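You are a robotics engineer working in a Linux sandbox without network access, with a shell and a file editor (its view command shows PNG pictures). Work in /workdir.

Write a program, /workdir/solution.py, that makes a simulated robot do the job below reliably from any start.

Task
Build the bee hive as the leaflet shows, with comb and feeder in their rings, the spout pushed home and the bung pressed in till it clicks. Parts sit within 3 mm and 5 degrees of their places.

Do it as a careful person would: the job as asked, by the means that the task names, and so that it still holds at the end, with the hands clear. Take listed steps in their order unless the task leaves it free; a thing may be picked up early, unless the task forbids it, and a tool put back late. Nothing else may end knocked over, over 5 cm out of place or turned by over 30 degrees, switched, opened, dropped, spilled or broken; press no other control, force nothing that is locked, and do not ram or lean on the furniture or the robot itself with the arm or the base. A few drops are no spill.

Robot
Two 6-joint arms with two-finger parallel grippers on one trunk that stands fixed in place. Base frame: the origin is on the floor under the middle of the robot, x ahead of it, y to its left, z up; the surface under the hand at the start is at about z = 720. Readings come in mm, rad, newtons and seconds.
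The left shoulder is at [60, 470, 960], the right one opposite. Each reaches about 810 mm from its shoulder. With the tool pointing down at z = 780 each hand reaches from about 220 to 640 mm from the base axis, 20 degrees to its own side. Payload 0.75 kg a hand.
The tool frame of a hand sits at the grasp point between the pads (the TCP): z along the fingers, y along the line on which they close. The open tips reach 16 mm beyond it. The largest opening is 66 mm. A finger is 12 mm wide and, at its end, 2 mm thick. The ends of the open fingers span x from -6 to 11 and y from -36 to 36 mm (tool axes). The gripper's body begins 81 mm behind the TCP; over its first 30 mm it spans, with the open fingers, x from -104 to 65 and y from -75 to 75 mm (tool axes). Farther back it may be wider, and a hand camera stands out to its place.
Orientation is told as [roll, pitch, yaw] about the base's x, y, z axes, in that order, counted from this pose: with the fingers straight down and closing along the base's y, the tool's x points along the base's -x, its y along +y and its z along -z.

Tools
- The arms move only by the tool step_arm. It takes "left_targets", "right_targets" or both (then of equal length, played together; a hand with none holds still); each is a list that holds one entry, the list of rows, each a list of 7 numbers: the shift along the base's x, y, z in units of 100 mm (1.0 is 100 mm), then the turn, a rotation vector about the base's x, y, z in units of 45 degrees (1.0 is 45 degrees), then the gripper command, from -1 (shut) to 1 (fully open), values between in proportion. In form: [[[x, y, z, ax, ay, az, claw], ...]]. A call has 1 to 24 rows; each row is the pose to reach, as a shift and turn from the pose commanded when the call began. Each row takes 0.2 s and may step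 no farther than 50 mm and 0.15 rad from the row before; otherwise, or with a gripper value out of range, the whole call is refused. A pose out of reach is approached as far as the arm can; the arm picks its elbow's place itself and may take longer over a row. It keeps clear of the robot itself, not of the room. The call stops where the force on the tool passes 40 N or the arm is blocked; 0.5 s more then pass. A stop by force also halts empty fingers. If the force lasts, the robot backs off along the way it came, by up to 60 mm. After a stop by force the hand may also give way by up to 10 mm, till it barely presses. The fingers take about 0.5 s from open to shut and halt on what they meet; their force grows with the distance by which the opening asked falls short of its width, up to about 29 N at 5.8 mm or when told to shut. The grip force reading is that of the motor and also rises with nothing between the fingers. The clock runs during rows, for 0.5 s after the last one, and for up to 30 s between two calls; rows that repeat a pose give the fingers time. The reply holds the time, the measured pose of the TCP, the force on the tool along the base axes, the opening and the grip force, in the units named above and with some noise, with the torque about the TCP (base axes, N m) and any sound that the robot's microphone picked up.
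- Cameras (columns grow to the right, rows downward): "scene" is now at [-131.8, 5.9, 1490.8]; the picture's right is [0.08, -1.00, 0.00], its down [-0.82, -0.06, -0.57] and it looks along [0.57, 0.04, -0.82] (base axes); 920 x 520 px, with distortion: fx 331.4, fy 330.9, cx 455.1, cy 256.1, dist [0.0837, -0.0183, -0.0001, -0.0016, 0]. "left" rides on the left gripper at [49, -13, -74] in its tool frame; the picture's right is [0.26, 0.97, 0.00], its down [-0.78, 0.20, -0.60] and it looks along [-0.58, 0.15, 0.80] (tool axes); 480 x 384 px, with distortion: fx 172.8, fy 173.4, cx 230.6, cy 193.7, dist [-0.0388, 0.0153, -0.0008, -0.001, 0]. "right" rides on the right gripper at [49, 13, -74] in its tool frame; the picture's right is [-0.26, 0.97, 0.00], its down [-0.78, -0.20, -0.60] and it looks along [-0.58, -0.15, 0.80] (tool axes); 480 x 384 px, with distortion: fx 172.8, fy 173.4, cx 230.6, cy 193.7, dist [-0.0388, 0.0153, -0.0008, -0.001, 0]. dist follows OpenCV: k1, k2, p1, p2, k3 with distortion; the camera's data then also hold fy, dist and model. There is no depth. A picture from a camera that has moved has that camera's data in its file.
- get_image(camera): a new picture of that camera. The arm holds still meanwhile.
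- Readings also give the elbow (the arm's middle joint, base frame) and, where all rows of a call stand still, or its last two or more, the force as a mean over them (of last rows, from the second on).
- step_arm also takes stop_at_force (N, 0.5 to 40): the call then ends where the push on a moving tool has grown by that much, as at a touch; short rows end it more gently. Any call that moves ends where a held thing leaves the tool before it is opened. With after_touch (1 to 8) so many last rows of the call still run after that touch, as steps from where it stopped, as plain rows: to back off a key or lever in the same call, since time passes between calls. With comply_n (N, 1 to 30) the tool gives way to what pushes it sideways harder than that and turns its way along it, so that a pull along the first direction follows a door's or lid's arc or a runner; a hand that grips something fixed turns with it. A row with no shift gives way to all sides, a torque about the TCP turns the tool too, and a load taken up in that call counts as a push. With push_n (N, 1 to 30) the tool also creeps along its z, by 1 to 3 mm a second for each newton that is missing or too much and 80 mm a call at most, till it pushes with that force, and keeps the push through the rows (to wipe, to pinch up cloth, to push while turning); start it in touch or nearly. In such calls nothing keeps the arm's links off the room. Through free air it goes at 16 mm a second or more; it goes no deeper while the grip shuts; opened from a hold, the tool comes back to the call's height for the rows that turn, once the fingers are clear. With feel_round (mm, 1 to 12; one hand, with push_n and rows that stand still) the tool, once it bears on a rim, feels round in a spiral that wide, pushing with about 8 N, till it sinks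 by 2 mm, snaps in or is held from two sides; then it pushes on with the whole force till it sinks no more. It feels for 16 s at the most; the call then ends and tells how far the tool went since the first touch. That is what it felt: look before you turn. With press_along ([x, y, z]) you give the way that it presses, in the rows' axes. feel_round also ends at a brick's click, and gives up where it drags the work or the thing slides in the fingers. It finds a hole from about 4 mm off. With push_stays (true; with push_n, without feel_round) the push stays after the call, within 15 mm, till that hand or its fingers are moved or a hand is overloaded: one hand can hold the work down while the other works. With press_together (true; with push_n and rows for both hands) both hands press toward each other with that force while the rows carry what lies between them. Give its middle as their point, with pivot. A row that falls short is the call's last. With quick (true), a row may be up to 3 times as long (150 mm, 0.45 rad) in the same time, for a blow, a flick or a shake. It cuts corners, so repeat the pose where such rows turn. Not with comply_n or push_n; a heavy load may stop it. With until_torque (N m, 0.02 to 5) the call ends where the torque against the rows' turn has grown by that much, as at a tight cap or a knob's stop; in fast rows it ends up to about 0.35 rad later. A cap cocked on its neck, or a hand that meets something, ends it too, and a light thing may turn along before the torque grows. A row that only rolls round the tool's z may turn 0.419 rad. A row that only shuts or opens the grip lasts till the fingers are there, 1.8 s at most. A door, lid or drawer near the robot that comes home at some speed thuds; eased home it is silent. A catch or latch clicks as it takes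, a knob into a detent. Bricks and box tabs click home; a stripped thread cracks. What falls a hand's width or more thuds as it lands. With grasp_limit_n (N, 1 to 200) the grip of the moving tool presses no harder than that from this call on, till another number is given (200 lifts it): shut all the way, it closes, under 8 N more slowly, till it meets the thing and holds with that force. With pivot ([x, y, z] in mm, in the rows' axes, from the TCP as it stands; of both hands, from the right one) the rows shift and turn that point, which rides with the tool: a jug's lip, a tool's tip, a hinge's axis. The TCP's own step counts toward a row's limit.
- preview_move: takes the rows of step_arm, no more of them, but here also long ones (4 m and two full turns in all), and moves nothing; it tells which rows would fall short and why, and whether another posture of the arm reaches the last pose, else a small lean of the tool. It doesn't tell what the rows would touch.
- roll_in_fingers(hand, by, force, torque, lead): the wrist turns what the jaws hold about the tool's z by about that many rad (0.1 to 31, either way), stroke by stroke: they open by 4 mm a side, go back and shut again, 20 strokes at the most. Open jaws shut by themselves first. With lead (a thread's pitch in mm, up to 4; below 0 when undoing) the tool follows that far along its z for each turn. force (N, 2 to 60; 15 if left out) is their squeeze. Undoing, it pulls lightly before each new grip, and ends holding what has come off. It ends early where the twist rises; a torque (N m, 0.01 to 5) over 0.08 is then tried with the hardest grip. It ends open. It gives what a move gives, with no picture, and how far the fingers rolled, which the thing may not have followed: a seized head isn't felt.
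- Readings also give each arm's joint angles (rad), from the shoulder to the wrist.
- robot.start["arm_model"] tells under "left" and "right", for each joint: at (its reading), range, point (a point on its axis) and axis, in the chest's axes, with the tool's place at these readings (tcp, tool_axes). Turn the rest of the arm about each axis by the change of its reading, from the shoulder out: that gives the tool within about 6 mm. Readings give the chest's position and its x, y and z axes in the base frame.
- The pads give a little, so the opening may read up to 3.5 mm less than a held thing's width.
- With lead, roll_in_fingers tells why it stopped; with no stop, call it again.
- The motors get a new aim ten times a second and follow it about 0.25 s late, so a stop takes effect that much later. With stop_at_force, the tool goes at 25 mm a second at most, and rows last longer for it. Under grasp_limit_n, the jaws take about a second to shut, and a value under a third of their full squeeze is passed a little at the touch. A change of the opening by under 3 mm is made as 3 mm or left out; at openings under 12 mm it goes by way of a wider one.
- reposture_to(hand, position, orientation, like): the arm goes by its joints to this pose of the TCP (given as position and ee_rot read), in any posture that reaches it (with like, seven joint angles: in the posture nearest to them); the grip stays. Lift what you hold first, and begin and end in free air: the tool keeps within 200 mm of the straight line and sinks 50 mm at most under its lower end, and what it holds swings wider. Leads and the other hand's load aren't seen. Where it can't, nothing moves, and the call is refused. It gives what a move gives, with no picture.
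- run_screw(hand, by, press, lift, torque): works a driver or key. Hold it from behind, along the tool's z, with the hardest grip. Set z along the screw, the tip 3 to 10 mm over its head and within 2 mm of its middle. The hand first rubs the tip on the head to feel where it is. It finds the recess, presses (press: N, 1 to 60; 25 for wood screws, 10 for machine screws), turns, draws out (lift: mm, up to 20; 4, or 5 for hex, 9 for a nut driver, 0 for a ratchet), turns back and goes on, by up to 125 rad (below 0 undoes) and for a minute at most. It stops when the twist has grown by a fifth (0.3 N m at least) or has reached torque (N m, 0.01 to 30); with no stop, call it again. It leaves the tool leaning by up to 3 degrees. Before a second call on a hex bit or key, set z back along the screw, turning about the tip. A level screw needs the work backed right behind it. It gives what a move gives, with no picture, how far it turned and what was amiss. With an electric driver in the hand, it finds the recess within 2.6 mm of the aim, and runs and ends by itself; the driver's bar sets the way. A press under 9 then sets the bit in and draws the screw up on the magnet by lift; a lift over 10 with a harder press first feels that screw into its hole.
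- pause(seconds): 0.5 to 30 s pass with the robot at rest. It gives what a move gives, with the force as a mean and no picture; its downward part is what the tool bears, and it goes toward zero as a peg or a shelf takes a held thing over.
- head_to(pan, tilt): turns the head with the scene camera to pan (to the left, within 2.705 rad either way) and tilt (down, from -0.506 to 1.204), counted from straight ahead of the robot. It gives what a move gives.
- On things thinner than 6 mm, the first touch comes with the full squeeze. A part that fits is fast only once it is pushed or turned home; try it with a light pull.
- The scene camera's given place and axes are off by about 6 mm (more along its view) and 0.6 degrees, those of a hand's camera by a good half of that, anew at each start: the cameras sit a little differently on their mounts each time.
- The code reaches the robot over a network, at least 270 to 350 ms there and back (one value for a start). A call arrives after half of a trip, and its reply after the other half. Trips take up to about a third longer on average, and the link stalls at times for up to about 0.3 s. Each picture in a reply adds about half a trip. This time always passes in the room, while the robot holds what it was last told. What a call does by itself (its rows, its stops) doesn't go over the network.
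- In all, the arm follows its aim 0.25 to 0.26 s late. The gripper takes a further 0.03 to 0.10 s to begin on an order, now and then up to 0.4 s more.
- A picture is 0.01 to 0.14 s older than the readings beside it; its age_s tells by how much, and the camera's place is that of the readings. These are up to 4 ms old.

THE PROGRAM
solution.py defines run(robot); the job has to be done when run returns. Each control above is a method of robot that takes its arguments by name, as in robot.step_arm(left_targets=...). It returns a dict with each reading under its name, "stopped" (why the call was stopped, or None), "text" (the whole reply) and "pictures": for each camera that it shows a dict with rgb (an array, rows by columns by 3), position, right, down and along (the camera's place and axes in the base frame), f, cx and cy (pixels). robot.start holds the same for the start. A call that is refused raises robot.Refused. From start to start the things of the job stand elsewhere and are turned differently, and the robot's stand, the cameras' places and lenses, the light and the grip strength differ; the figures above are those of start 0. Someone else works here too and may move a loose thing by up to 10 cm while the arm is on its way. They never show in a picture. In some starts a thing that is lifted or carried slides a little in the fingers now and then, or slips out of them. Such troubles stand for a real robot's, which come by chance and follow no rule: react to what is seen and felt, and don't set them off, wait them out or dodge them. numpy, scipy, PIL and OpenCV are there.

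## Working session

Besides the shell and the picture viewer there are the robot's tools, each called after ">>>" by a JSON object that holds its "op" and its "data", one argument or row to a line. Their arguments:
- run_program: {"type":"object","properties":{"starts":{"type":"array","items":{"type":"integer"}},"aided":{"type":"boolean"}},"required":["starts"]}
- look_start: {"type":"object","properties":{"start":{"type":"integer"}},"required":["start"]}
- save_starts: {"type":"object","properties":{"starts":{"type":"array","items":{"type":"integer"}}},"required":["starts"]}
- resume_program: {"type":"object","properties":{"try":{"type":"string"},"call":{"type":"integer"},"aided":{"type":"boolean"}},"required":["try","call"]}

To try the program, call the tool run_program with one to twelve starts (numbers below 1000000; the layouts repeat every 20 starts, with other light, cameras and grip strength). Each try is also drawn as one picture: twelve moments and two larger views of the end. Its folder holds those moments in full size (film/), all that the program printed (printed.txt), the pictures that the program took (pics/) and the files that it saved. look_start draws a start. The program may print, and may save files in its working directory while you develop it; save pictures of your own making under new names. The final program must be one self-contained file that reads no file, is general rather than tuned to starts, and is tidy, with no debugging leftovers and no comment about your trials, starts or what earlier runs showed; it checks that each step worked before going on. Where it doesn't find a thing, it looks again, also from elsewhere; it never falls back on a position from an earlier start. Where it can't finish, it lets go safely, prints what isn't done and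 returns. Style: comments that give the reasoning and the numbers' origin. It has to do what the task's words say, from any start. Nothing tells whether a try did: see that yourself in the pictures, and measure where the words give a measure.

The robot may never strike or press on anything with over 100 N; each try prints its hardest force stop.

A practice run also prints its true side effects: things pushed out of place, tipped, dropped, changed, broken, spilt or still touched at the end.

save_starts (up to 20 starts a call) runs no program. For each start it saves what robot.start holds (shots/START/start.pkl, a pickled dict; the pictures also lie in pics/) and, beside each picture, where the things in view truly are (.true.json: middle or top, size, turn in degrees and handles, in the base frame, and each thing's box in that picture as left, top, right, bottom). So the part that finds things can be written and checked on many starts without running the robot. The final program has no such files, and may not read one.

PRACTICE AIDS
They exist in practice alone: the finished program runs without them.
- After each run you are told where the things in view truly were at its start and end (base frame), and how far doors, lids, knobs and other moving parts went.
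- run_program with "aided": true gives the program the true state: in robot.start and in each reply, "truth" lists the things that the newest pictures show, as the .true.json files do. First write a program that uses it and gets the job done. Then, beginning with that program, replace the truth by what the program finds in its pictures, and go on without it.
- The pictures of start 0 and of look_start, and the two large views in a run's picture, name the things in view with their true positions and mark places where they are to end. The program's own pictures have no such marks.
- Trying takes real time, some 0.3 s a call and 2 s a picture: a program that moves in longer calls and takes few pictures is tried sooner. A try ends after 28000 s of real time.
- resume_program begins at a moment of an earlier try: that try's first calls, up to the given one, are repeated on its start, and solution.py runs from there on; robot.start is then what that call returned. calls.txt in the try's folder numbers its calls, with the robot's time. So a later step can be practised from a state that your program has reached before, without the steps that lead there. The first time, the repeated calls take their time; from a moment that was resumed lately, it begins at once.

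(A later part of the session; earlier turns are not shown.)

```bash
cd /workdir/dev; cat ../src/f_rig.py; cat ../src/b_shapes.py | sed -n 60,257p
```

```text
# ---------------------------------------------------------------- moving

# N mm per rad: a joint's load, from the force reading, over its lag behind the command.
STIFFNESS = np.array([120, 190, 190, 90, 90, 60]) * 1e3
# N, from the parts' volumes; the small ones are too light to matter.
WEIGHT = {'blue frame': 3.3, 'green frame': 2.8, 'first yellow frame': 2.6,
          'second yellow frame': 2.6, 'lid': 2.2, 'comb': 0.4}
ROOM = 15.0     # mm kept between a travelling hand and everything else
CLEAR = 13.5    # mm by which the fingers open to let go: 3.5 for the pads' give and 5 a side
PARK = {side: shift(280, SHOULDER[side][1], 1080) @ DOWN for side in SIDES}


def other_side(side):
    return SIDES[side == 'left']


def raised(side, T, rise):
    """The pose lifted, and drawn in as far as keeps the wrist within 585 mm."""
    T = shift(0, 0, rise) @ T
    wrist = T[:3, 3] - T[:3, 2] * WRIST_TO_TCP - SHOULDER[side]
    excess = norm(wrist[:2]) - np.sqrt(max(585 ** 2 - wrist[2] ** 2, 0))
    return shift(*-unit(wrist[:2]) * np.clip(excess, 0, rise), 0) @ T


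def distance_apart(A, B):
    """mm between two poses, a rad counting as the 300 mm of a row's limits."""
    x = twist(inv(A) @ B)
    return max(norm(x[:3]), 300 * norm(x[3:]))


def straight(side, A, B, step):
    """Postures along the straight line from A (left out) to B; None if one is out of reach.

    A joint halts at its stop, so that the tool may tilt off the line.
    """
    n = int(np.ceil(distance_apart(A, B) / step + 1e-6))
    path = [inverse(side, between(A, B, k / n)) for k in range(1, n + 1)]
    return None if any(q is None for q in path) else [np.clip(q, *JOINT_RANGE) for q in path]


def sweep(side, qa, qb, step):
    """Postures from qa (left out) to qb, evenly in the joints, at most step apart."""
    poses = [forward(side, q) for q in np.linspace(qa, qb, 7)]
    longest = 6.2 * max(map(distance_apart, poses, poses[1:]))
    n = int(np.ceil(max(longest, 250 * np.abs(qb - qa).max()) / step + 1e-6))
    return list(np.linspace(qa, qb, n + 1)[1:])


def stroked(side, q, point, stroke):
    """The posture with the wrist turned so that a point of the tool makes a level stroke.

    The wrist has little play, unlike the big joints. A stroke is (x, y, turn about z),
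    the turn counted by its way at a frame's pegs, some 50 mm from the middle.
    """
    J = jacobian(side, q, apply(forward(side, q), point))[[0, 1, 5], 3:] * [[1], [1], [50]]
    return q + np.r_[0, 0, 0, np.linalg.pinv(J, 0.05) @ stroke]


def spiral(reach):
    """Strokes that wind outward in two rounds and back in a third, with a slight twisting."""
    k = np.arange(1, 25)
    size = reach * np.interp(k, (0, 15, 19, 24), (0.25, 1, 1, 0))
    return size[:, None] * np.c_[np.cos(k * np.pi / 4), np.sin(k * np.pi / 4), 0.3 * np.sin(1.9 * k)]


class Rig:
    """The robot together with the estimate. Poses and postures here are true ones."""

    def __init__(self, robot):
        self.robot, self.world = robot, World()
        self.asked = dict.fromkeys(SIDES, FULL_OPENING)
        self.aim, self.trim, self.mount, self.clicked = {}, {}, {}, False
        self.casts = {}         # each camera's colour cast in its first picture, which shows the whole table
        self.shunned = []       # the arms' postures at the setbacks of the present step
        self.barred = []        # pairs of a side and a posture to which this step has found no way
        self.span = dict.fromkeys(SIDES, 0)     # the opening at which each hand last shut on something
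        self.take(robot.start)
        self.take_aim()
        for side in SIDES:
            told = Picture(side, robot.start['pictures'][side]).told
            self.mount[side] = inv(forward(side, self.world.q[side])) @ told
            self.world.put(f'{side} camera', side, self.mount[side], spread(3, 0.3))

    def take_aim(self):
        """At the start and after a stop, the robot commands what keeps the arms where they are.

        aim is the commanded posture, trim the part of the lag that slack() misses.
        """
        for side, q in self.world.q.items():
            self.aim[side], self.trim[side] = q + self.slack(side, q)[0], np.zeros(6)

    def take(self, reply):
        """Takes in a reply. Its tool poses are finer than its joint angles."""
        self.reply = reply
        self.clicked |= any(sound in str(reply.get('heard')) for sound in ('snap', 'click'))
        for side in SIDES:
            roll, pitch, yaw = reply[f'{side}_ee_rot']
            T = pose(rot(Z * yaw) @ rot(Y * pitch) @ rot(X * roll), reply[f'{side}_position'])
            q, coarse = inverse(side, T @ DOWN), np.delete(reply[f'{side}_joint angles'], 2)
            self.world.read(side, coarse if q is None or np.abs(q - coarse).max() > 0.03 else q)
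            self.world.opening[side] = reply[f'{side}_opening']

    def picture(self, camera):
        picture = Picture(camera, self.robot.get_image(camera=camera)['pictures'][camera])
        picture.prepare(self.casts.get(camera))
        self.casts.setdefault(camera, picture.cast)
        if camera in SIDES:     # the arm may have crept since its last reading
            q = inverse(camera, picture.told @ inv(self.mount[camera]))
            if q is not None and np.abs(q - self.world.q[camera]).max() < 0.05:
                self.world.read(camera, q)
        return picture

    def held(self, side):
        return next((name for name, parent in self.world.parent.items()
                     if parent == side and name in SHAPES), None)

    def strain(self, side, path):
        """How awkward the worst posture is; inf near a joint's stop, the stretched arm or wrist."""
        if any(q is None for q in path) or any(
                hand == side and np.abs(path - q).max(1).min() < 0.15 for hand, q in self.barred):
            return np.inf
        q = np.array(path) - self.world.error(side)
        margin = np.minimum(q - JOINT_RANGE[0], JOINT_RANGE[1] - q).min(1)
        _, _, elbow, twirl, bend, roll = q.T
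        if margin.min() < 0.06 or elbow.min() < 0.62 or bend.min() < 0.25:
            return np.inf
        excess = np.maximum([2 * (0.95 - elbow), 0.6 - bend, bend - 1.8, 10 * (0.16 - margin)], 0).sum(0)
        return (excess + 0.15 * twirl ** 2 + 0.04 * roll ** 2).max()

    def distaste(self, side, path):
        """A cost for postures in which a setback came, so that the next attempt differs."""
        return sum(q is not None and np.abs(q - postures[side]).max() < 0.4
                   for postures in self.shunned for q in path)

    # -- clearance

    def obstacles(self, side, leave_out=(), more=()):
        """All that this hand and its load must keep off. The furniture is boxed in generously, by the table."""
        (_, right), (back, left) = self.world.area()
        room = [box(-500, 1500, -1500, 1500, 0, TABLE_Z),
                box(-500, 185, -1500, 1500, 0, 833),                # the robot's platform
                box(back + 10, 1500, -1500, 1500, 0, 1000),         # the leaflet
                box(250, 1500, right - 35, -1500, 0, 900),          # the next table, with a mill's crank
                box(250, 1500, right - 130, -1500, 0, 1400),        # the mill
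                box(250, 1500, left + 250, 1500, 0, 1100)]          # the counter
        room += [post(*shoulder[:2], 110, 0, 1010) for shoulder in SHOULDER.values()]
        groups = self.world.groups((side, self.held(side), *leave_out))
        return Solids(groups + [(np.eye(4), room)] + list(more))

    def clearance(self, side, path, obstacles, opening=None, load=None):
        """The least room along a path; load holds further points in the tool's frame."""
        points, extra = hand_points(self.world.opening[side] if opening is None else opening)
        least = np.inf
        for q in path:
            joints, _, T = links(side, q)
            forearm = np.linspace(joints[2], joints[3], 7)
            least = min(least, (obstacles.distance(apply(T, points)) - extra).min(),
                        obstacles.distance(forearm, 120).min() - 45)
            if load is not None:
                least = min(least, obstacles.distance(apply(T, load)).min())
            if least < 0:
                break
        return least

    def load(self, side):
        name = self.held(side)
        return apply(self.world.local[name], SHAPES[name].skin) if name else None

    # -- commands

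    def slack(self, side, q):
        """Sag and play of the joints, in rad.

        At rest the command minus the reading is the sag plus or minus the play, by
        the way the joint last moved. Both grow with the weight that a joint bears.
        The figures are a fit to that difference over the arm's reach.
        """
        points, _, T = links(side, q)
        out = (norm(points[3, :2] - SHOULDER[side][:2]) / 550) ** 2
        sag = np.array([0, -5 - 15 * out, -12 - 4 * out, 0, 3, 0]) * 1e-3
        play = np.array([5.5, 4 + 11 * out, 7, 2.3, 1.5, 3.3]) * 1e-3
        name = self.held(side)
        if name in WEIGHT:
            centre = apply(T @ self.world.local[name], SHAPES[name].centre)
            bend = WEIGHT[name] * jacobian(side, q, centre)[2] / STIFFNESS
            return sag + bend, play + 0.3 * np.abs(bend)
        return sag, play

    def command(self, side, commands, hold=0, **options):
        """Plays commanded postures as rows. A stop or a slip ends it with a Setback.

        Rows of 44 mm keep within the 50 that a row may step. An opening that shrinks
        by more than the pads' give of 3.5 mm means that the part has slipped.
        """
        rows = []
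        for q in np.clip(commands, JOINT_RANGE[0] + 0.02, JOINT_RANGE[1] - 0.02):
            rows += sweep(side, rows[-1] if rows else self.aim[side], q, 44)
        rows += rows[-1:] * hold
        claw = 2 * self.asked[side] / FULL_OPENING - 1
        while rows:
            chunk, rows, A = rows[:24], rows[24:], forward(side, self.aim[side])
            poses = [forward(side, q) for q in chunk]
            targets = [np.r_[(T[:3, 3] - A[:3, 3]) / 100,
                             rotvec(T[:3, :3] @ A[:3, :3].T) / (45 * DEG), claw].tolist() for T in poses]
            openings = dict(self.world.opening)
            self.take(self.robot.step_arm(**{f'{side}_targets': [targets]}, **options))
            self.aim[side] = chunk[-1]
            if self.reply['stopped'] or 'out of reach' in self.reply['text']:
                self.take_aim()
                raise Setback(f'the {side} arm {self.reply["stopped"] or "fell short"}')
            for hand in SIDES:
                if self.held(hand) and self.world.opening[hand] < openings[hand] - 3.5:
                    raise Setback(f'the {self.held(hand)} slips from the fingers')

    def drive(self, side, path, free=True, hold=0):
        """Follows postures, one a row, each joint's command leading by its sag and play.

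        Where nothing can hold the hand back (free), the lag that remains mends the trim.
        Rows count from the robot's own command, so a lag after long moves also mends the aim.
        """
        start = q = self.world.q[side]
        sag, play = self.slack(side, q)
        way = np.clip((self.aim[side] - q - sag - self.trim[side]) / play, -1, 1)
        commands = []
        for target in path - self.world.error(side):
            moves = np.abs(target - q) > 4e-4
            way = np.where(moves, np.sign(target - q), way)
            if not commands:    # all joints take up their play first, to set off together
                commands.append(q + sag + self.trim[side] + way * play)
            self.trim[side] *= np.exp(-np.abs(target - q).max())
            q = np.where(moves, target, q)
            sag, play = self.slack(side, q)
            commands.append(q + sag + self.trim[side] + way * play)
        self.command(side, commands, hold)
        if distance_apart(forward(side, q), forward(side, self.world.q[side])) > 25:
            raise Setback(f'the {side} arm is held back')
        if free:
            lag = (q - self.world.q[side]) * (q != start)
            self.trim[side] += 0.4 * lag
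            self.aim[side] = self.aim[side] - 0.2 * lag * (len(path) > 6)

    def press(self, side, T, force, way=-Z, reach=0):
        """Presses with the tips, by leading the joints till their springs give that force.

        Under load the hand drifts aside, so 2 N a mm steer it back in line with the pose T.
        Strokes of the wrist then free what has wedged.
        """
        q, tips = self.world.q[side], 16 * Z
        drift = apply(self.world.pose(side), tips) - apply(T, tips)
        load = force * way - np.clip(2 * (drift - (drift @ way) * way), -5, 5)
        lead = load @ jacobian(side, q, apply(forward(side, q), tips))[:3] / STIFFNESS
        sag, play = self.slack(side, q)
        command = q + sag + lead + np.clip(lead, -play, play)
        rocking = [stroked(side, command, tips, stroke) for stroke in spiral(reach)[12:] if reach]
        self.command(side, [*np.linspace(self.aim[side], command, 4)[1:], *rocking], hold=3)

    def grip(self, side, opening, force=200):
        self.asked[side] = opening
        self.command(side, [self.aim[side]], hold=2, grasp_limit_n=force)
        self.span[side] = self.world.opening[side] * (opening == 0)

    def unclasp(self, side):
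        """Opens the fingers till they press on nothing.

        A part may have slid up between their roots, where it holds them less far
        apart. So they open beyond the width at which they shut on it.
        """
        for _ in range(4):
            self.grip(side, min(max(self.world.opening[side], self.span[side]) + CLEAR, FULL_OPENING))
            if self.reply[f'{side}_gripper_force'] < 5:
                return
        raise Setback(f'the {side} hand does not come free')

    def slide(self, side, T, step=12, free=True):
        """Moves the tool straight to T, by step mm a row."""
        path = straight(side, self.world.pose(side), T, step)
        if path is None or np.abs(np.diff([self.world.joints(side)] + path, axis=0)).max() > 1:
            raise NoWay(f'the {side} arm cannot go straight there')
        self.drive(side, path, free, hold=1)

    def lift(self, side, rise):
        self.slide(side, raised(side, self.world.pose(side), rise))

    def sink(self, side):
        """Lowers the hand straight down till it or its load is about to touch something."""
        T, obstacles, load = self.world.pose(side), self.obstacles(side), self.load(side)
        path = [self.world.joints(side)]
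        for depth in range(0, 500, 4):
            q = inverse(side, shift(0, 0, -depth) @ T)
            if q is None or self.clearance(side, [q], obstacles, load=load) <= 0:
                break
            path.append(q)
        self.drive(side, path, free=False, hold=1)

    def settle(self, side, T, point, tolerance=(0.7, 0.7, 2), axes=np.eye(3)):
        """Brings a point that rides on the tool to where it is with the tool at T.
< truncated lines 297-322 >
...h pose."""
        on_tool, path = apply(inv(self.world.pose(side)), point), [inverse(side, T) for T in poses]
        if any(q is None for q in path):
            raise Setback(f'the {side} arm cannot go there')
        self.drive(side, [stroked(side, q, on_tool, stroke) for q, stroke in zip(path, strokes)], False, 1)

    def route(self, side, goal, ignore=()):
        """The lowest way to a posture that keeps clear: up, across and down."""
        if goal is None:
            raise NoWay(f'the {side} arm does not reach so far')
        start, load, obstacles = self.world.joints(side), self.load(side), self.obstacles(side, ignore)
        span = self.world.opening[side] if self.held(side) else self.asked[side]
        A, B = forward(side, start), forward(side, goal)
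        step = 30 if self.held(side) else 42
        ends = [self.clearance(side, [q], obstacles, span, load) for q in (start, goal)]
        if ends[1] < 2:
            raise NoWay(f'no room for the {side} hand there')
        park = inverse(side, PARK[side])
        for vias, level in itertools.product(([], [park]), (0, 30, 60, 80, 100, 125, 150, 180, 210, 245, 280)):
            rises = [max(0, min(A[2, 3], B[2, 3]) + level - T[2, 3]) for T in (A, B)]
            up, down = (straight(side, T, raised(side, T, rise), step) if rise else []
                        for T, rise in zip((A, B), rises))
            if up is None or down is None:
                continue
            up, down = [start] + up, down[::-1] + [goal]
            if max(np.abs(np.diff(leg, axis=0)).max(initial=0) for leg in (up, down)) > 0.6:
                continue
            stops = [up[-1], *vias, down[0]]
            across = [q for a, b in zip(stops, stops[1:]) for q in sweep(side, a, b, step)]
            if (self.clearance(side, across, obstacles, span, load) >= min(ROOM, max(ends) - 2, level + min(ends) - 2)
                    and all(self.clearance(side, leg, obstacles, span, load) >= min(ROOM, end - 2)
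                            for leg, end in zip((up, down), ends))):
                return up[1:] + across + down[1:]
        raise NoWay(f'no clear way for the {side} arm')

    def travel(self, side, goal, opening=None):
        if opening is not None:
            self.asked[side] = opening
        try:
            self.drive(side, self.route(side, goal), hold=1)
        except NoWay:
            if goal is not None:
                self.barred.append((side, goal))
            raise

    def park(self, side):
        """Takes an arm to its waiting place, after the other one if that bars the way."""
        if distance_apart(self.world.pose(side), PARK[side]) > 60:
            try:
                self.travel(side, inverse(side, PARK[side]))
            except NoWay:
                for hand in (other_side(side), side):
                    self.travel(hand, inverse(hand, PARK[hand]))

    def viewpoint(self, side, target, distances, azimuths, elevations, cost, more=(), room=25):
        """A free posture whose camera has the target in sight, clear of the fingers.

        The azimuths are those of the camera as seen from the target. cost(q, azimuth)
        adds the caller's wishes; more holds groups that will stand in the way.
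        """
        mount = self.world.local[f'{side} camera']
        look = mount[:3, :3] @ unit(np.array([0, -0.4, 1]))     # the picture's upper half
        options = []
        for (i, distance), azimuth, (k, elevation) in itertools.product(
                enumerate(distances), azimuths, enumerate(elevations)):
            out = (turn(Z, azimuth) @ turn(Y, -elevation))[:3, 0]
            eye = target + distance * out
            for roll in range(0, 360, 20):
                R = rot(out * roll * DEG) @ aligning(look, -out)
                q = inverse(side, pose(R, eye - R @ mount[:3, 3]))
                strain = self.strain(side, [q])
                if strain < np.inf:
                    options.append((strain + cost(q, azimuth) + 0.4 * (i + k) + self.distaste(side, [q]), q, eye))
        obstacles, between_us = self.obstacles(side, more=more), self.obstacles(side)
        for _, q, eye in sorted(options, key=first):
            if (not between_us.hide((target + 0.35 * (eye - target))[None], eye)[0]
                    and self.clearance(side, [q], obstacles, FULL_OPENING) >= room):
                return q
        return None


    out = np.c_[np.cos(a), np.sin(a), 0 * a]
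    return spots(r * out + z * Z, out if facing is None else facing)


class Shape:
    """What a part fills and what it looks like.

    cones are (x, y, r0, z0, r1, z1): their outlines depend on the viewpoint.
    colours are pairs of a colour's name and spots() of that colour.
    yaws are the turns that a search has to try, twins the further turns after
    which the part looks nearly the same, rests its poses over its footprint (the
    usual one first), levels the heights at which other parts can lie on it, and
    blur the mm by which its edges may differ from these.
    """

    def __init__(self, solids, edges, colours, cones=(), yaws=(0,), twins=(),
                 rests=(np.eye(4),), levels=(), blur=0.25):
        self.solids, self.edges, self.cones = solids, np.vstack(edges), cones
        self.yaws, self.twins, self.rests, self.levels, self.blur = yaws, twins, rests, levels, blur
        self.spots = np.vstack([points for _, points in colours])
        self.spot_colours = np.concatenate(
            [[list(COLOURS).index(name)] * len(points) for name, points in colours])
        self.body = Solids([(np.eye(4), solids)])
        self.skin = np.vstack([self.edges[::2, :3], self.spots[:, :3]])
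        low, high = self.edges[:, :3].min(0), self.edges[:, :3].max(0)
        self.centre, self.half = (low + high) / 2, (high - low) / 2
        self.radius = self.half.max()
        self.round = all(solid[6] for solid in solids)

    def outline(self, eye):
        """Rows of (point, tangent) of the edges that show from the eye."""
        edges = self.edges
        rows = [edges[((eye - edges[:, :3]) * edges[:, 6:]).sum(1) >= 0, :6]]
        for x, y, r0, z0, r1, z1 in self.cones:
            slope = (r1 - r0) / (z1 - z0)
            cos = (r0 + slope * (eye[2] - z0)) / (np.hypot(eye[0] - x, eye[1] - y) + 1e-9)
            if abs(cos) < 1:
                rise = np.linspace(0, z1 - z0, round((z1 - z0) / 3) + 2)[1:-1, None]
                for a in np.arctan2(eye[1] - y, eye[0] - x) + np.arccos(cos) * np.array([-1, 1]):
                    out = np.array([np.cos(a), np.sin(a), 0])
                    along = Z + slope * out
                    rows.append(np.c_[(x, y, z0) + r0 * out + rise * along,
                                      np.tile(unit(along), (len(rise), 1))])
        rows = np.vstack(rows)
        return rows[~self.body.hide(rows[:, :3], eye)]


def pegs(z):
    """Solids, edges and cones of the two pegs, whose tops are chamfered."""
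    xs, neck = (-PEG_X, PEG_X), z + PEG_H - 1.4
    return ([post(x, 0, PEG_R, z, neck) for x in xs] + [post(x, 0, 2.6, neck, z + PEG_H) for x in xs],
            [circle(x, 0, height, PEG_R) for x in xs for height in (z, neck)],
            [(x, 0, PEG_R, z, PEG_R, neck) for x in xs])


def frame_shape(paint, h, inside=()):
    solids, edges, cones = pegs(h)
    solids += [box(s * INNER, s * HALF, -HALF, HALF, 0, h) for s in (-1, 1)]
    solids += [box(-HALF, HALF, s * INNER, s * HALF, 0, h) for s in (-1, 1)]
    edges += list(inside)
    colours = []
    # The paint stops 1.5 mm short of the wood's edges and stands 0.3 mm proud.
    # Where a painted face shows, the paint's rim is the clearer edge, except at
    # a corner that stands against the background.
    x, y, z0, z1 = HALF - 1.2, -HALF - 0.3, 1.4, h - 1.7
    for angle in (0, 90, 180, 270):
        side = [line((-x, y, z1), (x, y, z1), -Y),
                line((-HALF, -HALF, h), (HALF, -HALF, h), Y),
                line((-INNER, -INNER, h), (INNER, -INNER, h))]
        for s in (-1, 1):
            side += [line((s * x, y, z0), (s * x, y, z1), s * X),
                     line((s * HALF, -HALF, 0), (s * HALF, -HALF, h), -s * X),
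                     line((s * 9, y, z0), (s * x, y, z0), -Y)]
        if paint == 'blue' and angle == 0:
            # The entrance lies in a bare patch, 21 wide and 32.4 high.
            side += [line((s * 10.6, y, z0), (s * 10.6, y, 32.4), -Y, 4) for s in (-1, 1)]
            side += [line((-10.6, y, 32.4), (10.6, y, 32.4), -Y, 4),
                     moved(shift(0, -HALF, HOLE_Z) @ turn(X, 90), circle(0, 0, 0, 7.4, Z))]
        T = turn(Z, angle)
        edges.append(moved(T, np.vstack(side)))
        face = grid((-50, -35, -20, 20, 35, 50), [y], (0.3 * h, 0.7 * h))
        colours += [(paint, moved(T, spots(face, -Y))),
                    ('wood', moved(T, spots(grid((-30, 30), [-PEG_X], [h]), Z)))]
    if paint == 'blue':
        return Shape(solids, edges, colours, cones, range(0, 90, 9), (90, 180, 270), levels=[h + 5])
    solids.append(box(-INNER, INNER, -INNER, INNER, 0, 5))
    return Shape(solids, edges, colours, cones, range(0, 90, 9), (90,), levels=[5, h + 5])


def floor_shape():
    """The origin is under the ring; the landing board adds 30 mm in front."""
    solids, edges, cones = pegs(FLOOR_H)
    plate = box(-HALF, HALF, -HALF - 30, HALF, 14, FLOOR_H)
    solids += [plate, box(-HALF + 6, HALF - 6, -HALF - 25, HALF - 5, 0, 14)]
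    edges += [box_edges(plate, 5)] + ring_edges(27, 31, FLOOR_H, FLOOR_H + 5)
    top = grid((-52, -38, 38, 52), (-65, -40, -15, 20, 50), [FLOOR_H])
    return Shape(solids, edges, [('wood', spots(top, Z))], cones, range(0, 180, 9), (180,),
                 levels=[FLOOR_H + 2])


def lid_shape():
    solids = [box(-HALF, HALF, -HALF, HALF, 0, LID_H)]
    solids += [box(-HALF, HALF, s * 41, s * 57.5, LID_H, 31.5) for s in (-1, 1)]
    edges = [box_edges(solid) for solid in solids]
    edges += [circle(0, 0, LID_H, 9.45)] + [circle(x, 0, LID_H, 4.5) for x in (-PEG_X, PEG_X)]
    xs = (-50, -30, 30, 50)
    colours = [('red', spots(grid(xs + (-10, 10), (-49, 49), [31.5]), Z)),
               ('pink', spots(grid(xs, (-18, 18), [LID_H]), Z))]
    return Shape(solids, edges, colours, yaws=range(0, 180, 9), levels=[LID_H])


def round_shape(colour, tiers, extra=(), slants=(0,), usually_lies=False, **more):
    """A turned part from its tiers (r0, z0, r1, z1).

    It may stand, be upturned, or lie with its x up and its axis dipping by one of the slants.
    """
    edges = [circle(0, 0, z, r) for r, z in np.unique(np.reshape(tiers, (-1, 2)), axis=0)]
    faces = [ring_spots(max(r0, r1), z0 + (z1 - z0) * s)
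             for r0, z0, r1, z1 in tiers for s in (0.3, 0.7)]
    (foot_r, foot, _, _), (_, _, top_r, top) = tiers[0], tiers[-1]
    faces += [ring_spots(0.6 * top_r, top, Z), ring_spots(0.6 * foot_r, foot, -Z)]
    tipped = [turn(Y, -90 - slant) @ shift(0, 0, -(foot + top) / 2) for slant in slants]
    rests = [np.eye(4), *(shift(0, 0, -apply(T, np.vstack(edges)[:, :3])[:, 2].min()) @ T for T in tipped),
             shift(0, 0, foot + top) @ turn(Y, 180)]
    solids = [post(0, 0, (r0 + r1) / 2, z0, z1) for r0, z0, r1, z1 in tiers]
    solids += [post(0, 0, above[0] - 1, below[3] - 1, above[1] + 1) for below, above in zip(tiers, tiers[1:])
               if above[1] > below[3]]
    return Shape(solids, edges + list(extra), [(colour, np.vstack(faces))],
                 [(0, 0, *tier) for tier in tiers], rests=rests[usually_lies:], **more)


def board_shape():
    """A parts board. Its rim, along +y, is on the far side from the robot."""
    solids = [box(-150, 150, -155, 155, 0, BOARD_H), box(-150, 150, 147, 155, 0, 30)]
    top = grid((-138, -70, 0, 70, 138), (-143, -70, 0, 60, 115), [BOARD_H])
    return Shape(solids, [box_edges(solid, 16) for solid in solids],
                 [('grey', spots(top, Z))], yaws=range(-105, -74, 5))


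def fingertips_shape():
    """The open fingers' outlines in the tool's frame, as the hands' cameras see them."""
    edges, dark = [], []
    for s in (-1, 1):
        a, b = np.array([8.65, s * 33.1, 16.05]), np.array([-1.5, s * 32.9, 15.7])
        edges += [line(a, b, step=1.3), line(a, a + (7.65, s * 14.45, -36), step=3),
                  line(b, b + (-6.25, s * 1.5, -20), step=2.5)]
        dark += [(3.5 + x * (3 + 0.2 * k), s * 33, 14 - k) for x in (-1, 1) for k in (0, 6, 12)]
    return Shape([box(0, 1, 0, 1, -200, -199)], edges, [('black', spots(np.array(dark), -Z))])


# A tint is (log green/red, log blue/red, log brightness). Each picture is shifted
# till the table has this one, which takes out the light and the camera's cast.
TABLE_TINT = np.array([-0.44, -0.99, 4.61])
# Mean and scatter of each material's hue (degrees), saturation and brightness, sampled on the kit.
COLOURS = {
    'grey': ((-114.5, 0.5, 4.75), (5, 0.1, 0.35)),
    'wood': ((-111, 0.78, 5.1), (2.5, 0.1, 0.2)),
    'blue': ((110, 0.5, 4.05), (28, 0.25, 0.4)),     # the red table's glow turns it purple
    'green': ((-28, 0.43, 3.8), (24, 0.13, 0.35)),
    'yellow': ((-103.8, 1.77, 4.1), (2, 0.25, 0.3)),
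    'red': ((-128.8, 1.87, 4.53), (2.5, 0.3, 0.3)),
    'pink': ((-119.3, 1.21, 4.78), (1.5, 0.13, 0.2)),
    'wax': ((-109.5, 1.25, 4.4), (1.5, 0.2, 0.4)),
    'orange': ((-111.3, 2.06, 3.75), (2.5, 0.35, 0.4)),
    'cork': ((-112.5, 0.9, 4.6), (1.8, 0.14, 0.45)),
    'straw': ((-107, 0.9, 4.65), (2.3, 0.17, 0.5)),
    'black': ((0, 0.2, 3.3), (1000, 0.25, 0.6)),
}

HONEY_FRAME = frame_shape('yellow', 40, ring_edges(16.5, 20, 5, 9) + [
    line((-INNER, y, 5), (INNER, y, 5)) for y in (-34.5, 34.5)])
SHAPES = {
    'lid': lid_shape(),
    'blue frame': frame_shape('blue', 60),
    'green frame': frame_shape('green', 45, [circle(0, 0, 5, 30)]),
    'first yellow frame': HONEY_FRAME,
    'second yellow frame': HONEY_FRAME,
    'floor': floor_shape(),
    'first board': board_shape(),
    'second board': board_shape(),
    # The comb is four rounded discs, each 8 high.
    'comb': round_shape('wax', [(r, z + 2, r, z + 6) for r, z in ((25, 0), (24, 8), (22, 16), (18, 24))],
                        slants=[18], blur=0.7),
    'feeder': round_shape('orange', [(15, 0, 17, 27.7)], [circle(0, 0, 27.7, 14.9)], slants=[-4]),
    # The spout's z runs from its nose to its mouth, and it rests on its side.
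    'spout': round_shape('straw', [(6.85, 0, 6.85, SPOUT_SHANK),
                                   (11, SPOUT_SHANK, 11, SPOUT_LENGTH)],
                         [circle(0, 0, SPOUT_LENGTH, 5.7)], usually_lies=True),
    # The bung lies on its head's side, or on its head's rim and its shank's tip.
    'bung': round_shape('cork', [(7.6, 0, 9, 1.2), (9, 1.2, 9, BUNG_SHANK), (13.9, BUNG_SHANK, 13.9, BUNG_H - 0.5)],
                        slants=[0, -26]),
}
IN_CHOCKS = SHAPES['spout'].rests[0]
CHOCKS = shift(75.4, -87, BOARD_H) @ turn(Z, 90)      # they are fixed to the left board
FINGERTIPS = fingertips_shape()
BOARDS = ('first board', 'second board')
```

```bash
cd /workdir/dev; cat > t.py <<'E'
from ed import *
sub('e_world.py','''    def search(self, picture, name, circles=(), toppled=False, dropped=False):''','''    def clashes(self, name, T):
        """Whether a part at T would lie inside another, by more than their places may err."""
        shape, others = SHAPES[name], Solids(self.groups((name, *BOARDS)))
        return others.distance(apply(T, np.vstack([shape.skin, shape.body.centre]))).min() < -6

    def search(self, picture, name, circles=(), toppled=False, dropped=False):''')
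sub('e_world.py','''        others, points = Solids(self.groups((name, *BOARDS))), np.vstack([shape.skin, shape.body.centre])
        found = []
''','''        found = []
''')
sub('e_world.py','''if score > FOUND and others.distance(apply(T, points)).min() > -6][:2]''','''if score > FOUND and not self.clashes(name, T)][:2]''')
sub('g_job.py','''                if world.track(picture, name, True):
                    toppled''','''                # Seen from above, a frame fits another frame's top just as well as its own.
                if world.track(picture, name, True) and (shape.round or not world.clashes(name, world.pose(name))):
                    toppled''')
E
python3 t.py; cat > t1.py <<'E'
from lib import *
import built
R=Run('055_start416')
j=job_at('055_start416',6,1); w=j.world
e=[e for e in R.tracks if e['n']==189][2]; j.world=R.world(e); w=j.world
p=R.pic(189); t=time.time()
ok=j.look_for(p,'green frame',[(w.pose('green frame')[:3,3],MOVED)])
T=w.pose('green frame'); print(ok,apply(T,SHAPES['green frame'].centre),T[:3,2],w.score(p,'green frame'),time.time()-t)
j.world=w=R.world(e)
for s,T in w.search_on_edge(p,'green frame',[(w.pose('green frame')[:3,3],MOVED)])[:5]: print(s,apply(T,SHAPES['green frame'].centre),T[:3,2],T[:3,0])
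p=R.pic(187); j=job_at('055_start416',6,1); w=j.world; near=[(w.pose('green frame')[:3,3],MOVED)]; w.forget('green frame'); t=time.time()
ok=j.look_for(p,'green frame',near)
if ok: T=w.pose('green frame'); print(ok,apply(T,SHAPES['green frame'].centre),T[:3,2],w.score(p,'green frame'),time.time()-t)
j=job_at('055_start416',6,1); w=j.world;w.forget('green frame')
for s,T in w.search_on_edge(p,'green frame',near)[:5]: print(s,apply(T,SHAPES['green frame'].centre),T[:3,2],T[:3,0])
E
python3 t1.py
```

```text
True [501.98 145.73 786.84] [0.55 0.84 0.05] 0.33101666 14.625653743743896
0.5039817 [416.47  84.93 782.16] [-0.41 -0.38  0.83] [ 0.68 -0.74  0.  ]
0.49113297 [417.27  78.39 782.16] [-0.38  0.41  0.83] [-0.74 -0.68  0.  ]
0.32412347 [415.03  85.55 789.88] [-0.54 -0.54  0.64] [ 0.71 -0.71  0.  ]
0.2565314 [502.39 141.69 786.5 ] [0.57 0.82 0.  ] [-0.82  0.57  0.  ]
0.23454642 [396.94 107.39 789.88] [-0.59 -0.49  0.64] [ 0.64 -0.77  0.  ]
True [500.38 143.44 791.17] [0.55 0.83 0.08] 0.4303649 5.565016508102417
0.50690407 [413.53  83.74 782.16] [-0.43 -0.36  0.83] [ 0.64 -0.77  0.  ]
0.4818507 [414.52  82.46 782.16] [-0.43 -0.36  0.83] [ 0.64 -0.77  0.  ]
0.36439753 [501.35 139.79 786.5 ] [0.54 0.84 0.  ] [-0.84  0.54  0.  ]
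0.35139492 [502.33 142.7  786.5 ] [0.57 0.82 0.  ] [-0.82  0.57  0.  ]
0.289957 [412.08  88.33 789.88] [-0.63 -0.44  0.64] [ 0.57 -0.82  0.  ]
```

```bash
cd /workdir/dev; cat > t.py <<'E'
from ed import *
sub('e_world.py','''        found = []
        for tilt, angle in itertools.product((18, 34, 50, 70, 90), (0, 90)[:1 + (name == 'lid')]):
            rest = turn(X, tilt) @ shift(0, HALF, 0) @ turn(Z, angle)
            found += self.scan(picture, name, rest, TABLE_Z + BOARD_H / 2, circles, self.assembly())[:2]
''','''        found, hive = [], self.assembly()
        for tilt, angle in itertools.product((18, 34, 50, 70, 90), (0, 90)[:1 + (name == 'lid')]):
            rest = turn(X, tilt) @ shift(0, HALF, 0) @ turn(Z, angle)
            found += [(score, T) for score, T in self.scan(picture, name, rest, TABLE_Z + BOARD_H / 2, circles, hive)
                      if norm((apply(T, SHAPES[name].centre) - self.pose('floor')[:3, 3])[:2]) > HALF][:2]
''')
E
python3 t.py; python3 t1.py; K=1 python3 mk.py 6 055_start416 6
```

```text
True [501.98 145.73 786.84] [0.55 0.84 0.05] 0.33101666 17.451650142669678
0.2565314 [502.39 141.69 786.5 ] [0.57 0.82 0.  ] [-0.82  0.57  0.  ]
0.22384971 [510.99 151.61 792.31] [0.54 0.77 0.34] [-0.82  0.57  0.  ]
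0.22273475 [512.48 150.62 792.31] [0.57 0.75 0.34] [-0.79  0.61  0.  ]
0.20521322 [355.74 136.54 789.88] [-0.59 -0.49  0.64] [ 0.64 -0.77  0.  ]
0.18628825 [500.41 144.25 786.5 ] [0.46 0.89 0.  ] [-0.89  0.46  0.  ]
True [500.38 143.44 791.17] [0.55 0.83 0.08] 0.4303649 5.710107326507568
0.36439753 [501.35 139.79 786.5 ] [0.54 0.84 0.  ] [-0.84  0.54  0.  ]
0.35139492 [502.33 142.7  786.5 ] [0.57 0.82 0.  ] [-0.82  0.57  0.  ]
0.28694817 [510.41 156.13 792.31] [0.47 0.81 0.34] [-0.87  0.5   0.  ]
0.2827102 [511.28 152.51 792.31] [0.5  0.79 0.34] [-0.84  0.54  0.  ]
0.12603106 [477.81 113.3  769.94] [-0.25 -0.18  0.95] [ 0.57 -0.82  0.  ]
resume 055_start416 call 187
```

>>> {"op": "resume_program", "data": {
  "try": "055_start416",
  "call": 187,
  "aided": true
}}

```text
start 416: the program ran to its end; ended at 857 s after 69 calls; force stops 0; side effects: none; picture: runs/056_start416/film.png
truly, at the start (base frame, mm): hive floor middle [542.0, 76.0, 738.0], turned -97.0 degrees; wax comb middle [585.0, 377.0, 744.0], turned 110.0 degrees; blue brood frame middle [463.0, 426.0, 763.0], turned 6.0 degrees; entrance spout middle [382.0, 264.0, 739.0], turned -95.0 degrees; green riser frame middle [497.0, 267.0, 756.0], turned 84.0 degrees; yellow honey frame middle [563.0, -100.0, 753.0], turned 157.0 degrees; yellow honey frame middle [390.0, -316.0, 753.0], turned -94.0 degrees; orange feeder middle [415.0, -164.0, 742.0], turned 168.0 degrees; hive lid middle [589.0, -348.0, 742.0], turned -168.0 degrees; cork bung middle [306.0, -128.0, 734.0], turned -55.0 degrees; honey board middle [505.0, -175.0, 735.0], turned -92.0 degrees; brood board middle [475.0, 331.0, 735.0], turned -95.0 degrees
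truly, at the end (base frame, mm): hive floor middle [402.0, 93.0, 738.0], turned -139.0 degrees; wax comb middle [414.0, 81.0, 762.0], turned 90.0 degrees; blue brood frame middle [412.0, 81.0, 781.0], turned -139.0 degrees; entrance spout middle [367.0, 133.0, 768.0], turned -139.0 degrees; green riser frame middle [412.0, 81.0, 834.0], turned 41.0 degrees; yellow honey frame middle [563.0, -100.0, 753.0], turned 157.0 degrees; yellow honey frame middle [390.0, -316.0, 753.0], turned -94.0 degrees; orange feeder middle [415.0, -164.0, 742.0], turned 168.0 degrees; hive lid middle [589.0, -348.0, 742.0], turned -168.0 degrees; cork bung middle [306.0, -128.0, 734.0], turned -55.0 degrees; corn mill crank middle [510.0, -629.0, 905.0], turned to -0.0 degrees (shut 0.0, open 360.0); brood board middle [475.0, 332.0, 735.0], turned -95.0 degrees
truly, parts that move: corn mill crank turns from 0 (shut) to 360 (open) degrees: -0 at the start, -0 to -0 on the way, -0 at the end
Setback: the green frame is not where it was
solution.py:157: RuntimeWarning: invalid value encountered in divide
  foot = middle + np.clip((self.centre - middle) @ way / (way @ way), 0, 1)[:, None] * way
Setback: the green frame is not where it was
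real 558 s, cpu 238 s, calls 256 | [253]   miss green frame [-1.1 -0.2  0.9] 0.52
```

```bash
cd /workdir/dev; ./n.sh 056_start416 187 256 all | grep -v "FAIL met 0.00" | grep -v "FAIL met 0.[012]" | cut -c1-170 | head -120; python3 k54.py 056_start416 170 260 green
```

```text
[187] === step 6 ('green frame',) t=437 cpu=0
[189]   track left blue frame ok met 0.74 sc 0.06 sh 0.37 chi 5 r [-4.5  0.4 13.9] [0.6 8.7 0.2]
[189]   track left floor ok met 0.50 sc 0.03 sh 0.22 chi 2 r [-1.   0.8  1.1] [ 1.  -1.  -0.1]
[189]   track left green frame FAIL met 0.30 sc 0.40 sh 0.96 chi -1
[189]   search left green frame [(0.2, [387.0, 103.0, 813.0], 1)]
[189]   track left green frame FAIL met 0.48 sc 0.56 sh 0.78 chi 37 r [ -1.2  32.3 -50.2] [-0.4 -1.1 -1.1]
[189]   track left green frame ok met 0.68 sc 0.34 sh 0.80 chi 2 r [ 2.6 -2.3  3.6] [-2.3  1.9  3.4]
[189]   track left green frame ok met 0.68 sc 0.34 sh 0.80 chi 1 r [ 2.6 -2.4  3.6] [-2.4  1.9  3.4]
[189]   track left green frame ok met 0.68 sc 0.34 sh 0.80 chi 1 r [ 2.3 -2.3  2.9] [-2.3  1.9  3.4]
[189]   track left green frame ok met 0.68 sc 0.34 sh 0.80 chi 1 r [ 2.3 -2.4  3.1] [-2.4  1.9  3.4]
[189]   track left green frame ok met 0.62 sc 0.34 sh 0.83 chi 13 r [ 2.5  1.9 -7.4] [13.   2.7  3. ]
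[189]   track left green frame ok met 0.67 sc 0.34 sh 0.80 chi 5 r [  3.3   4.6 -10. ] [17.5  3.7  4.1]
[189]   track left green frame ok met 0.67 sc 0.32 sh 0.81 chi 28 r [  6.1  14.8 -15.8] [16.5  1.   3.4]
[189]   track left green frame ok met 0.62 sc 0.34 sh 0.83 chi 2 r [ 2.3  2.3 -7.9] [13.1  0.3  2.4]
[191]   track left blue frame ok met 0.69 sc 0.37 sh 0.43 chi 7 r [3.7 0.7 2. ] [-0.1 -1.1 -0.3]
[191]   track left floor ok met 0.71 sc 0.01 sh 0.10 chi 1 r [-2.5  1.2  0.5] [-1.5  0.6 -0.8]
[191]   search left green frame []
[191]   track left green frame ok met 0.76 sc 0.32 sh 0.77 chi 1 r [-2.6 -3.3  1.6] [ 0.9 -0.6 -1.8]
[191]   track left green frame ok met 0.77 sc 0.33 sh 0.77 chi 0 r [-1.   0.7 -1.8] [ 3.  -1.3 -2.5]
[191]   track left green frame ok met 0.56 sc 0.24 sh 0.71 chi 27 r [  1.5  10.4 -18. ] [13.5  3.4  4.2]
[191]   track left green frame ok met 0.74 sc 0.30 sh 0.84 chi 7 r [ -5.8   1.  -18.4] [21.2 -0.2 -1.9]
[191]   track left green frame ok met 0.58 sc 0.21 sh 0.61 chi 1 r [  0.6 -10.9  12.3] [ 1.  -0.5 -1.8]
[191]   track left green frame ok met 0.77 sc 0.33 sh 0.77 chi 28 r [-40.8  -3.6   3.4] [ 3.3 -1.  -2.2]
[194]   track left blue frame ok met 0.67 sc 0.53 sh 0.68 chi 3 r [2.7 0.3 0.5] [ 0.3 -0.3  0. ]
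[194]   track left floor ok met 0.50 sc 0.06 sh 0.15 chi 1 r [ 0.6  0.5 -0.3] [-1.2  0.  -0.7]
[194]   search left green frame []
[197]   track right blue frame ok met 0.58 sc 0.58 sh 0.71 chi 1 r [-0.7  1.  -0.1] [0.2 0.3 0.4]
[197]   track right floor ok met 0.40 sc 0.12 sh 0.34 chi 5 r [-1.3 -0.2 -1.2] [-0.1  0.6 -0.3]
[197]   search right green frame []
[197]   track right green frame ok met 0.69 sc 0.31 sh 0.88 chi 4 r [ 1.6  0.6 -6.7] [ 6.3 -0.1  2.2]
[197]   track right green frame ok met 0.64 sc 0.31 sh 0.88 chi 1 r [ 1.5  0.1 -6.1] [ 5.8 -0.1  2.2]
[197]   track right green frame ok met 0.63 sc 0.28 sh 0.70 chi 2 r [-7.7 -1.7 -1.7] [-1.  -2.5  2. ]
[197]   track right green frame ok met 0.43 sc 0.24 sh 0.79 chi 0 r [ 2.1 -1.3  0.3] [-0.8 -0.6  2. ]
[197]   track right green frame ok met 0.65 sc 0.29 sh 0.89 chi 8 r [ 1.6  3.1 -8.3] [ 8.3 -4.8  0.8]
[197]   track right green frame ok met 0.53 sc 0.29 sh 0.80 chi 4 r [  1.3   5.5 -13.6] [15.7 -4.5  1.8]
[197]   track right green frame ok met 0.59 sc 0.26 sh 0.55 chi 1 r [-1.2  3.7 -1.5] [ 2.5  1.  -1. ]
[197]   track right green frame ok met 0.60 sc 0.26 sh 0.55 chi 0 r [-1.3  3.5 -1.5] [ 2.5  1.1 -0.8]
[199]   track right blue frame ok met 0.48 sc 0.57 sh 0.74 chi 9 r [ 1.8 -2.1  1. ] [-1.  -1.4  0.8]
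[199]   track right floor FAIL met 0.32 sc 0.12 sh 0.24 chi -1
[199]   search right green frame [(0.23, [420.0, 72.0, 813.0], 1), (0.2, [425.0, 66.0, 813.0], 1)]
[199]   track right green frame FAIL met 0.30 sc 0.24 sh 0.70 chi -1
[199]   track right green frame ok met 0.37 sc 0.48 sh 0.72 chi 19 r [  1.9  15.7 -43. ] [-1.1 -1.9 -1.5]
[199]   track right green frame ok met 0.59 sc 0.31 sh 1.00 chi 7 r [-0.8 -0.7  7.2] [-9.4  0.9  2.1]
[199]   track right green frame ok met 0.65 sc 0.32 sh 1.00 chi 0 r [-1.3  2.1 -0.6] [-1.   1.1  2.1]
[199]   track right green frame ok met 0.63 sc 0.34 sh 1.00 chi 6 r [ 1.5  3.1 -8.2] [ 7.1 -4.3  0.8]
[199]   track right green frame ok met 0.59 sc 0.31 sh 1.00 chi 3 r [  2.1   7.5 -11.8] [10.4 -4.3  0.9]
[199]   track right green frame ok met 0.66 sc 0.35 sh 1.00 chi 1 r [-0.1  1.3 -0.2] [-1.5  1.3  2.6]
[199]   track right green frame ok met 0.67 sc 0.34 sh 1.00 chi 0 r [-0.6  2.1 -1.2] [-0.9  1.   2.1]
[202]   track right blue frame ok met 0.48 sc 0.49 sh 0.81 chi 1 r [-0.2  0.3  0.1] [-0.   0.6 -0. ]
[202]   track right floor ok met 0.44 sc 0.14 sh 0.38 chi 3 r [-0.9 -0.   0.5] [ 0.2  0.1 -0.2]
[202]   search right green frame []
[202]   track right green frame ok met 0.73 sc 0.35 sh 0.92 chi 2 r [ 1.1 -2.6  4.5] [-3.2  1.8  3.4]
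[202]   track right green frame ok met 0.65 sc 0.30 sh 0.87 chi 1 r [ 1.2 -2.5  4.4] [-3.2  1.8  3.4]
[202]   track right green frame ok met 0.73 sc 0.35 sh 0.94 chi 2 r [ 2.2 -2.6  4.7] [-3.2  1.8  3.4]
[202]   track right green frame ok met 0.78 sc 0.35 sh 0.92 chi 1 r [ 2.1 -2.4  4.4] [-3.1  1.7  3.3]
[202]   track right green frame ok met 0.63 sc 0.26 sh 1.00 chi 3 r [ 1.6  2.9 -4.7] [5.  0.3 2.4]
[202]   track right green frame ok met 0.71 sc 0.31 sh 0.92 chi 5 r [  2.3   6.6 -14.9] [16.8  1.   3.4]
[202]   track right green frame ok met 0.67 sc 0.32 sh 0.98 chi 2 r [ 2.8 -0.9  3.7] [-3.  -0.8  2.9]
[202]   track right green frame ok met 0.64 sc 0.27 sh 1.00 chi 1 r [ 2.8 -0.9  3.7] [-3.  -0.8  2.8]
[205]   track right blue frame ok met 0.48 sc 0.57 sh 0.74 chi 5 r [ 0.7 -1.   0.4] [-0.7 -1.1  0.4]
[205]   search right green frame [(0.22, [417.0, 71.0, 813.0], 1), (0.22, [422.0, 66.0, 813.0], 1)]
[205]   track right green frame FAIL met 0.31 sc 0.36 sh 0.67 chi -1
[205]   track right green frame ok met 0.71 sc 0.37 sh 1.00 chi 14 r [  1.6   7.7 -12.6] [11.1  0.7  2.5]
[205]   track right green frame ok met 0.70 sc 0.37 sh 1.00 chi 4 r [  1.4   7.9 -12.7] [11.2  0.7  2.4]
[205]   track right green frame ok met 0.71 sc 0.37 sh 1.00 chi 2 r [ 3.4 -1.7  3.3] [-3.5  1.4  2.7]
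[205]   track right green frame ok met 0.69 sc 0.38 sh 1.00 chi 0 r [1.2 1.1 0. ] [-1.8  1.3  2.4]
[205]   track right green frame FAIL met 0.68 sc 0.35 sh 1.00 chi 36 r [  4.9  20.2 -16.9] [21.   0.1  3.6]
[205]   track right green frame ok met 0.67 sc 0.31 sh 1.00 chi 6 r [  2.4  13.8 -12.8] [16.  -0.1  3. ]
[205]   track right green frame ok met 0.70 sc 0.37 sh 1.00 chi 0 r [ 0.7  1.7 -0.4] [-1.5  1.2  2.3]
[205]   track right green frame ok met 0.69 sc 0.38 sh 1.00 chi 0 r [0.8 1.3 0.1] [-1.7  1.3  2.4]
[209]   track left blue frame ok met 0.73 sc 0.68 sh 0.44 chi 5 r [-0.4 -0.3  0.3] [ 0.1 -1.1 -0.8]
[209]   track left floor ok met 0.75 sc 0.01 sh 0.08 chi 1 r [-1.3  2.3  5.2] [ 2.5 -0.2 -0.8]
[209]   search left green frame []
[209]   track left green frame ok met 0.73 sc 0.34 sh 0.95 chi 1 r [-0.3  1.7 -3.1] [ 2.7 -1.1 -2.2]
[209]   track left green frame ok met 0.73 sc 0.34 sh 0.95 chi 0 r [-0.3  1.6 -3.1] [ 2.7 -1.1 -2.2]
[209]   track left green frame ok met 0.59 sc 0.28 sh 1.00 chi 25 r [ -7.1  -5.7 -14.4] [15.6 -2.8 -2.6]
[209]   track left green frame ok met 0.63 sc 0.33 sh 0.91 chi 12 r [  0.3  13.6 -24.9] [20.  -3.4 -3.3]
[209]   track left green frame ok met 0.43 sc 0.28 sh 1.00 chi 3 r [ 2.7  2.2 -3.2] [2.6 3.2 6.8]
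[209]   track left green frame ok met 0.61 sc 0.29 sh 1.00 chi 7 r [ -9.9 -10.3 -11.2] [17.7 -0.1 -1.7]
[209]   track left green frame ok met 0.59 sc 0.32 sh 0.91 chi 7 r [19.4  0.2 -0.6] [ 0.2 -2.3 -1.4]
[209]   track left green frame ok met 0.73 sc 0.34 sh 0.95 chi 7 r [19.9  1.6 -4.7] [ 2.7 -3.6 -2.1]
[213]   track right blue frame ok met 0.53 sc 0.62 sh 0.79 chi 2 r [-0.1  0.4  0.1] [-0.3  0.4  0.5]
[213]   search right green frame []
[213]   track right green frame ok met 0.52 sc 0.50 sh 0.91 chi 5 r [-2.7 -6.6  7.1] [-4.2  2.2  3.9]
[213]   track right green frame ok met 0.53 sc 0.48 sh 0.90 chi 1 r [ 0.6 -3.7  3.7] [-2.8  3.1  4.9]
[213]   track right green frame ok met 0.52 sc 0.50 sh 0.91 chi 6 r [ 0.6 -6.6  8.1] [-4.1  4.8  4. ]
[213]   track right green frame ok met 0.52 sc 0.51 sh 0.90 chi 2 r [ 0.8 -6.4  7.9] [-4.1  4.8  4. ]
[213]   track right green frame ok met 0.47 sc 0.47 sh 0.91 chi 12 r [-3.4 -5.  -6.9] [12.3 -1.1 -0.2]
[213]   track right green frame ok met 0.52 sc 0.51 sh 0.90 chi 4 r [  2.9   1.2 -11.1] [15.9  1.5  4.1]
[213]   track right green frame ok met 0.54 sc 0.49 sh 0.89 chi 25 r [  6.6  10.9 -15.3] [14.3 -4.5  0.8]
[213]   track right green frame ok met 0.52 sc 0.50 sh 0.91 chi 4 r [  0.9   1.5 -12. ] [15.7 -3.3  3.2]
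[216]   track right blue frame ok met 0.53 sc 0.70 sh 0.81 chi 0 r [-0.7 -0.1  0.3] [-0.   0.3  0. ]
[216]   track right floor FAIL met 0.37 sc 0.12 sh 0.21 chi -1
[216]   search right green frame [(0.21, [406.0, 69.0, 813.0], 1)]
[216]   track right green frame ok met 0.78 sc 0.41 sh 0.85 chi 2 r [ 1.7 -1.9  4.3] [-3.4  1.8  3.3]
[216]   track right green frame ok met 0.78 sc 0.41 sh 0.85 chi 1 r [ 1.7 -1.9  4.3] [-3.5  1.8  3.2]
[216]   track right green frame ok met 0.78 sc 0.41 sh 0.85 chi 2 r [ 1.3 -1.9  4.7] [-3.4  1.8  3.2]
[216]   track right green frame ok met 0.78 sc 0.41 sh 0.85 chi 1 r [ 1.3 -1.9  4.7] [-3.4  1.8  3.2]
[216]   track right green frame ok met 0.75 sc 0.41 sh 0.84 chi 19 r [  4.   9. -14.] [12.7  0.4  2.2]
[216]   track right green frame ok met 0.78 sc 0.41 sh 0.85 chi 6 r [  5.9   7.5 -15. ] [16.5  1.2  3.5]
[216]   track right green frame ok met 0.74 sc 0.41 sh 0.84 chi 19 r [  4.7   8.9 -13.6] [12.8  0.4  2.2]
[216]   track right green frame ok met 0.78 sc 0.41 sh 0.85 chi 6 r [  6.7   7.3 -14.5] [16.5  1.2  3.5]
[216]   miss green frame [-83.7  19.1 -21.4] 105.97
[216] plan green frame left 0.89 G [54. -2. 35.] z [-0.   -0.64 -0.77] goal [489. 121. 786.]
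[216] plan green frame left 0.95 G [54.  1. 35.] z [-0.   -0.5  -0.87] goal [414.  80. 808.]
[219]   track left blue frame ok met 0.58 sc 0.04 sh 0.29 chi 2 r [-0.8 -0.2  1.3] [ 0.4  0.5 -0.6]
[219]   track left floor ok met 0.63 sc 0.02 sh 0.13 chi 2 r [-2.4  0.4  0.7] [-0.7  0.4 -0.6]
[219]   search left green frame []
[219] SETBACK the green frame is not where it was
[221] === step 6 ('green frame',) t=769 cpu=228
[223]   track left blue frame ok met 0.51 sc 0.21 sh 0.48 chi 1 r [ 0.6  0.1 -0.1] [0.2 0.2 0.3]
[223]   track left floor FAIL met 0.39 sc 0.01 sh 0.16 chi -1
[223]   track left green frame ok met 0.63 sc 0.44 sh 0.85 chi 3 r [ 0.5 -0.6 -1. ] [1.2 0.4 1.2]
[223]   miss green frame [-84.   18.8 -22.2] 105.46
[223] plan green frame left 1.15 G [54.  2. 31.] z [-0.   -0.64 -0.77] goal [489. 121. 785.]
[223] plan green frame left 1.45 G [54.  7. 32.] z [-0.   -0.5  -0.87] goal [413.  80. 808.]
[226]   track left blue frame ok met 0.39 sc 0.17 sh 0.22 chi 1 r [-0.4 -0.7  0.5] [0.5 0.2 0. ]
[226]   track left floor ok met 0.55 sc 0.03 sh 0.24 chi 4 r [  4.2  -0.5 -12.4] [-0.5  5.9 -0.8]
[226]   track left green frame FAIL met 0.31 sc 0.23 sh 0.81 chi -1
[226]   search left green frame []
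189 green riser frame [502.0, 144.0, 787.0] 85 [125.0, 125.0, 56.0]
237 green riser frame [502.0, 143.0, 814.0] 83 [125.0, 125.0, 56.0]
239 green riser frame [501.0, 143.0, 815.0] 83 [125.0, 125.0, 56.0]
242 green riser frame [416.0, 82.0, 861.0] 42 [125.0, 125.0, 56.0]
243 green riser frame [415.0, 82.0, 861.0] 42 [125.0, 125.0, 56.0]
245 green riser frame [415.0, 83.0, 850.0] 41 [125.0, 125.0, 56.0]
249 green riser frame [412.0, 81.0, 834.0] 41 [125.0, 125.0, 56.0]
```

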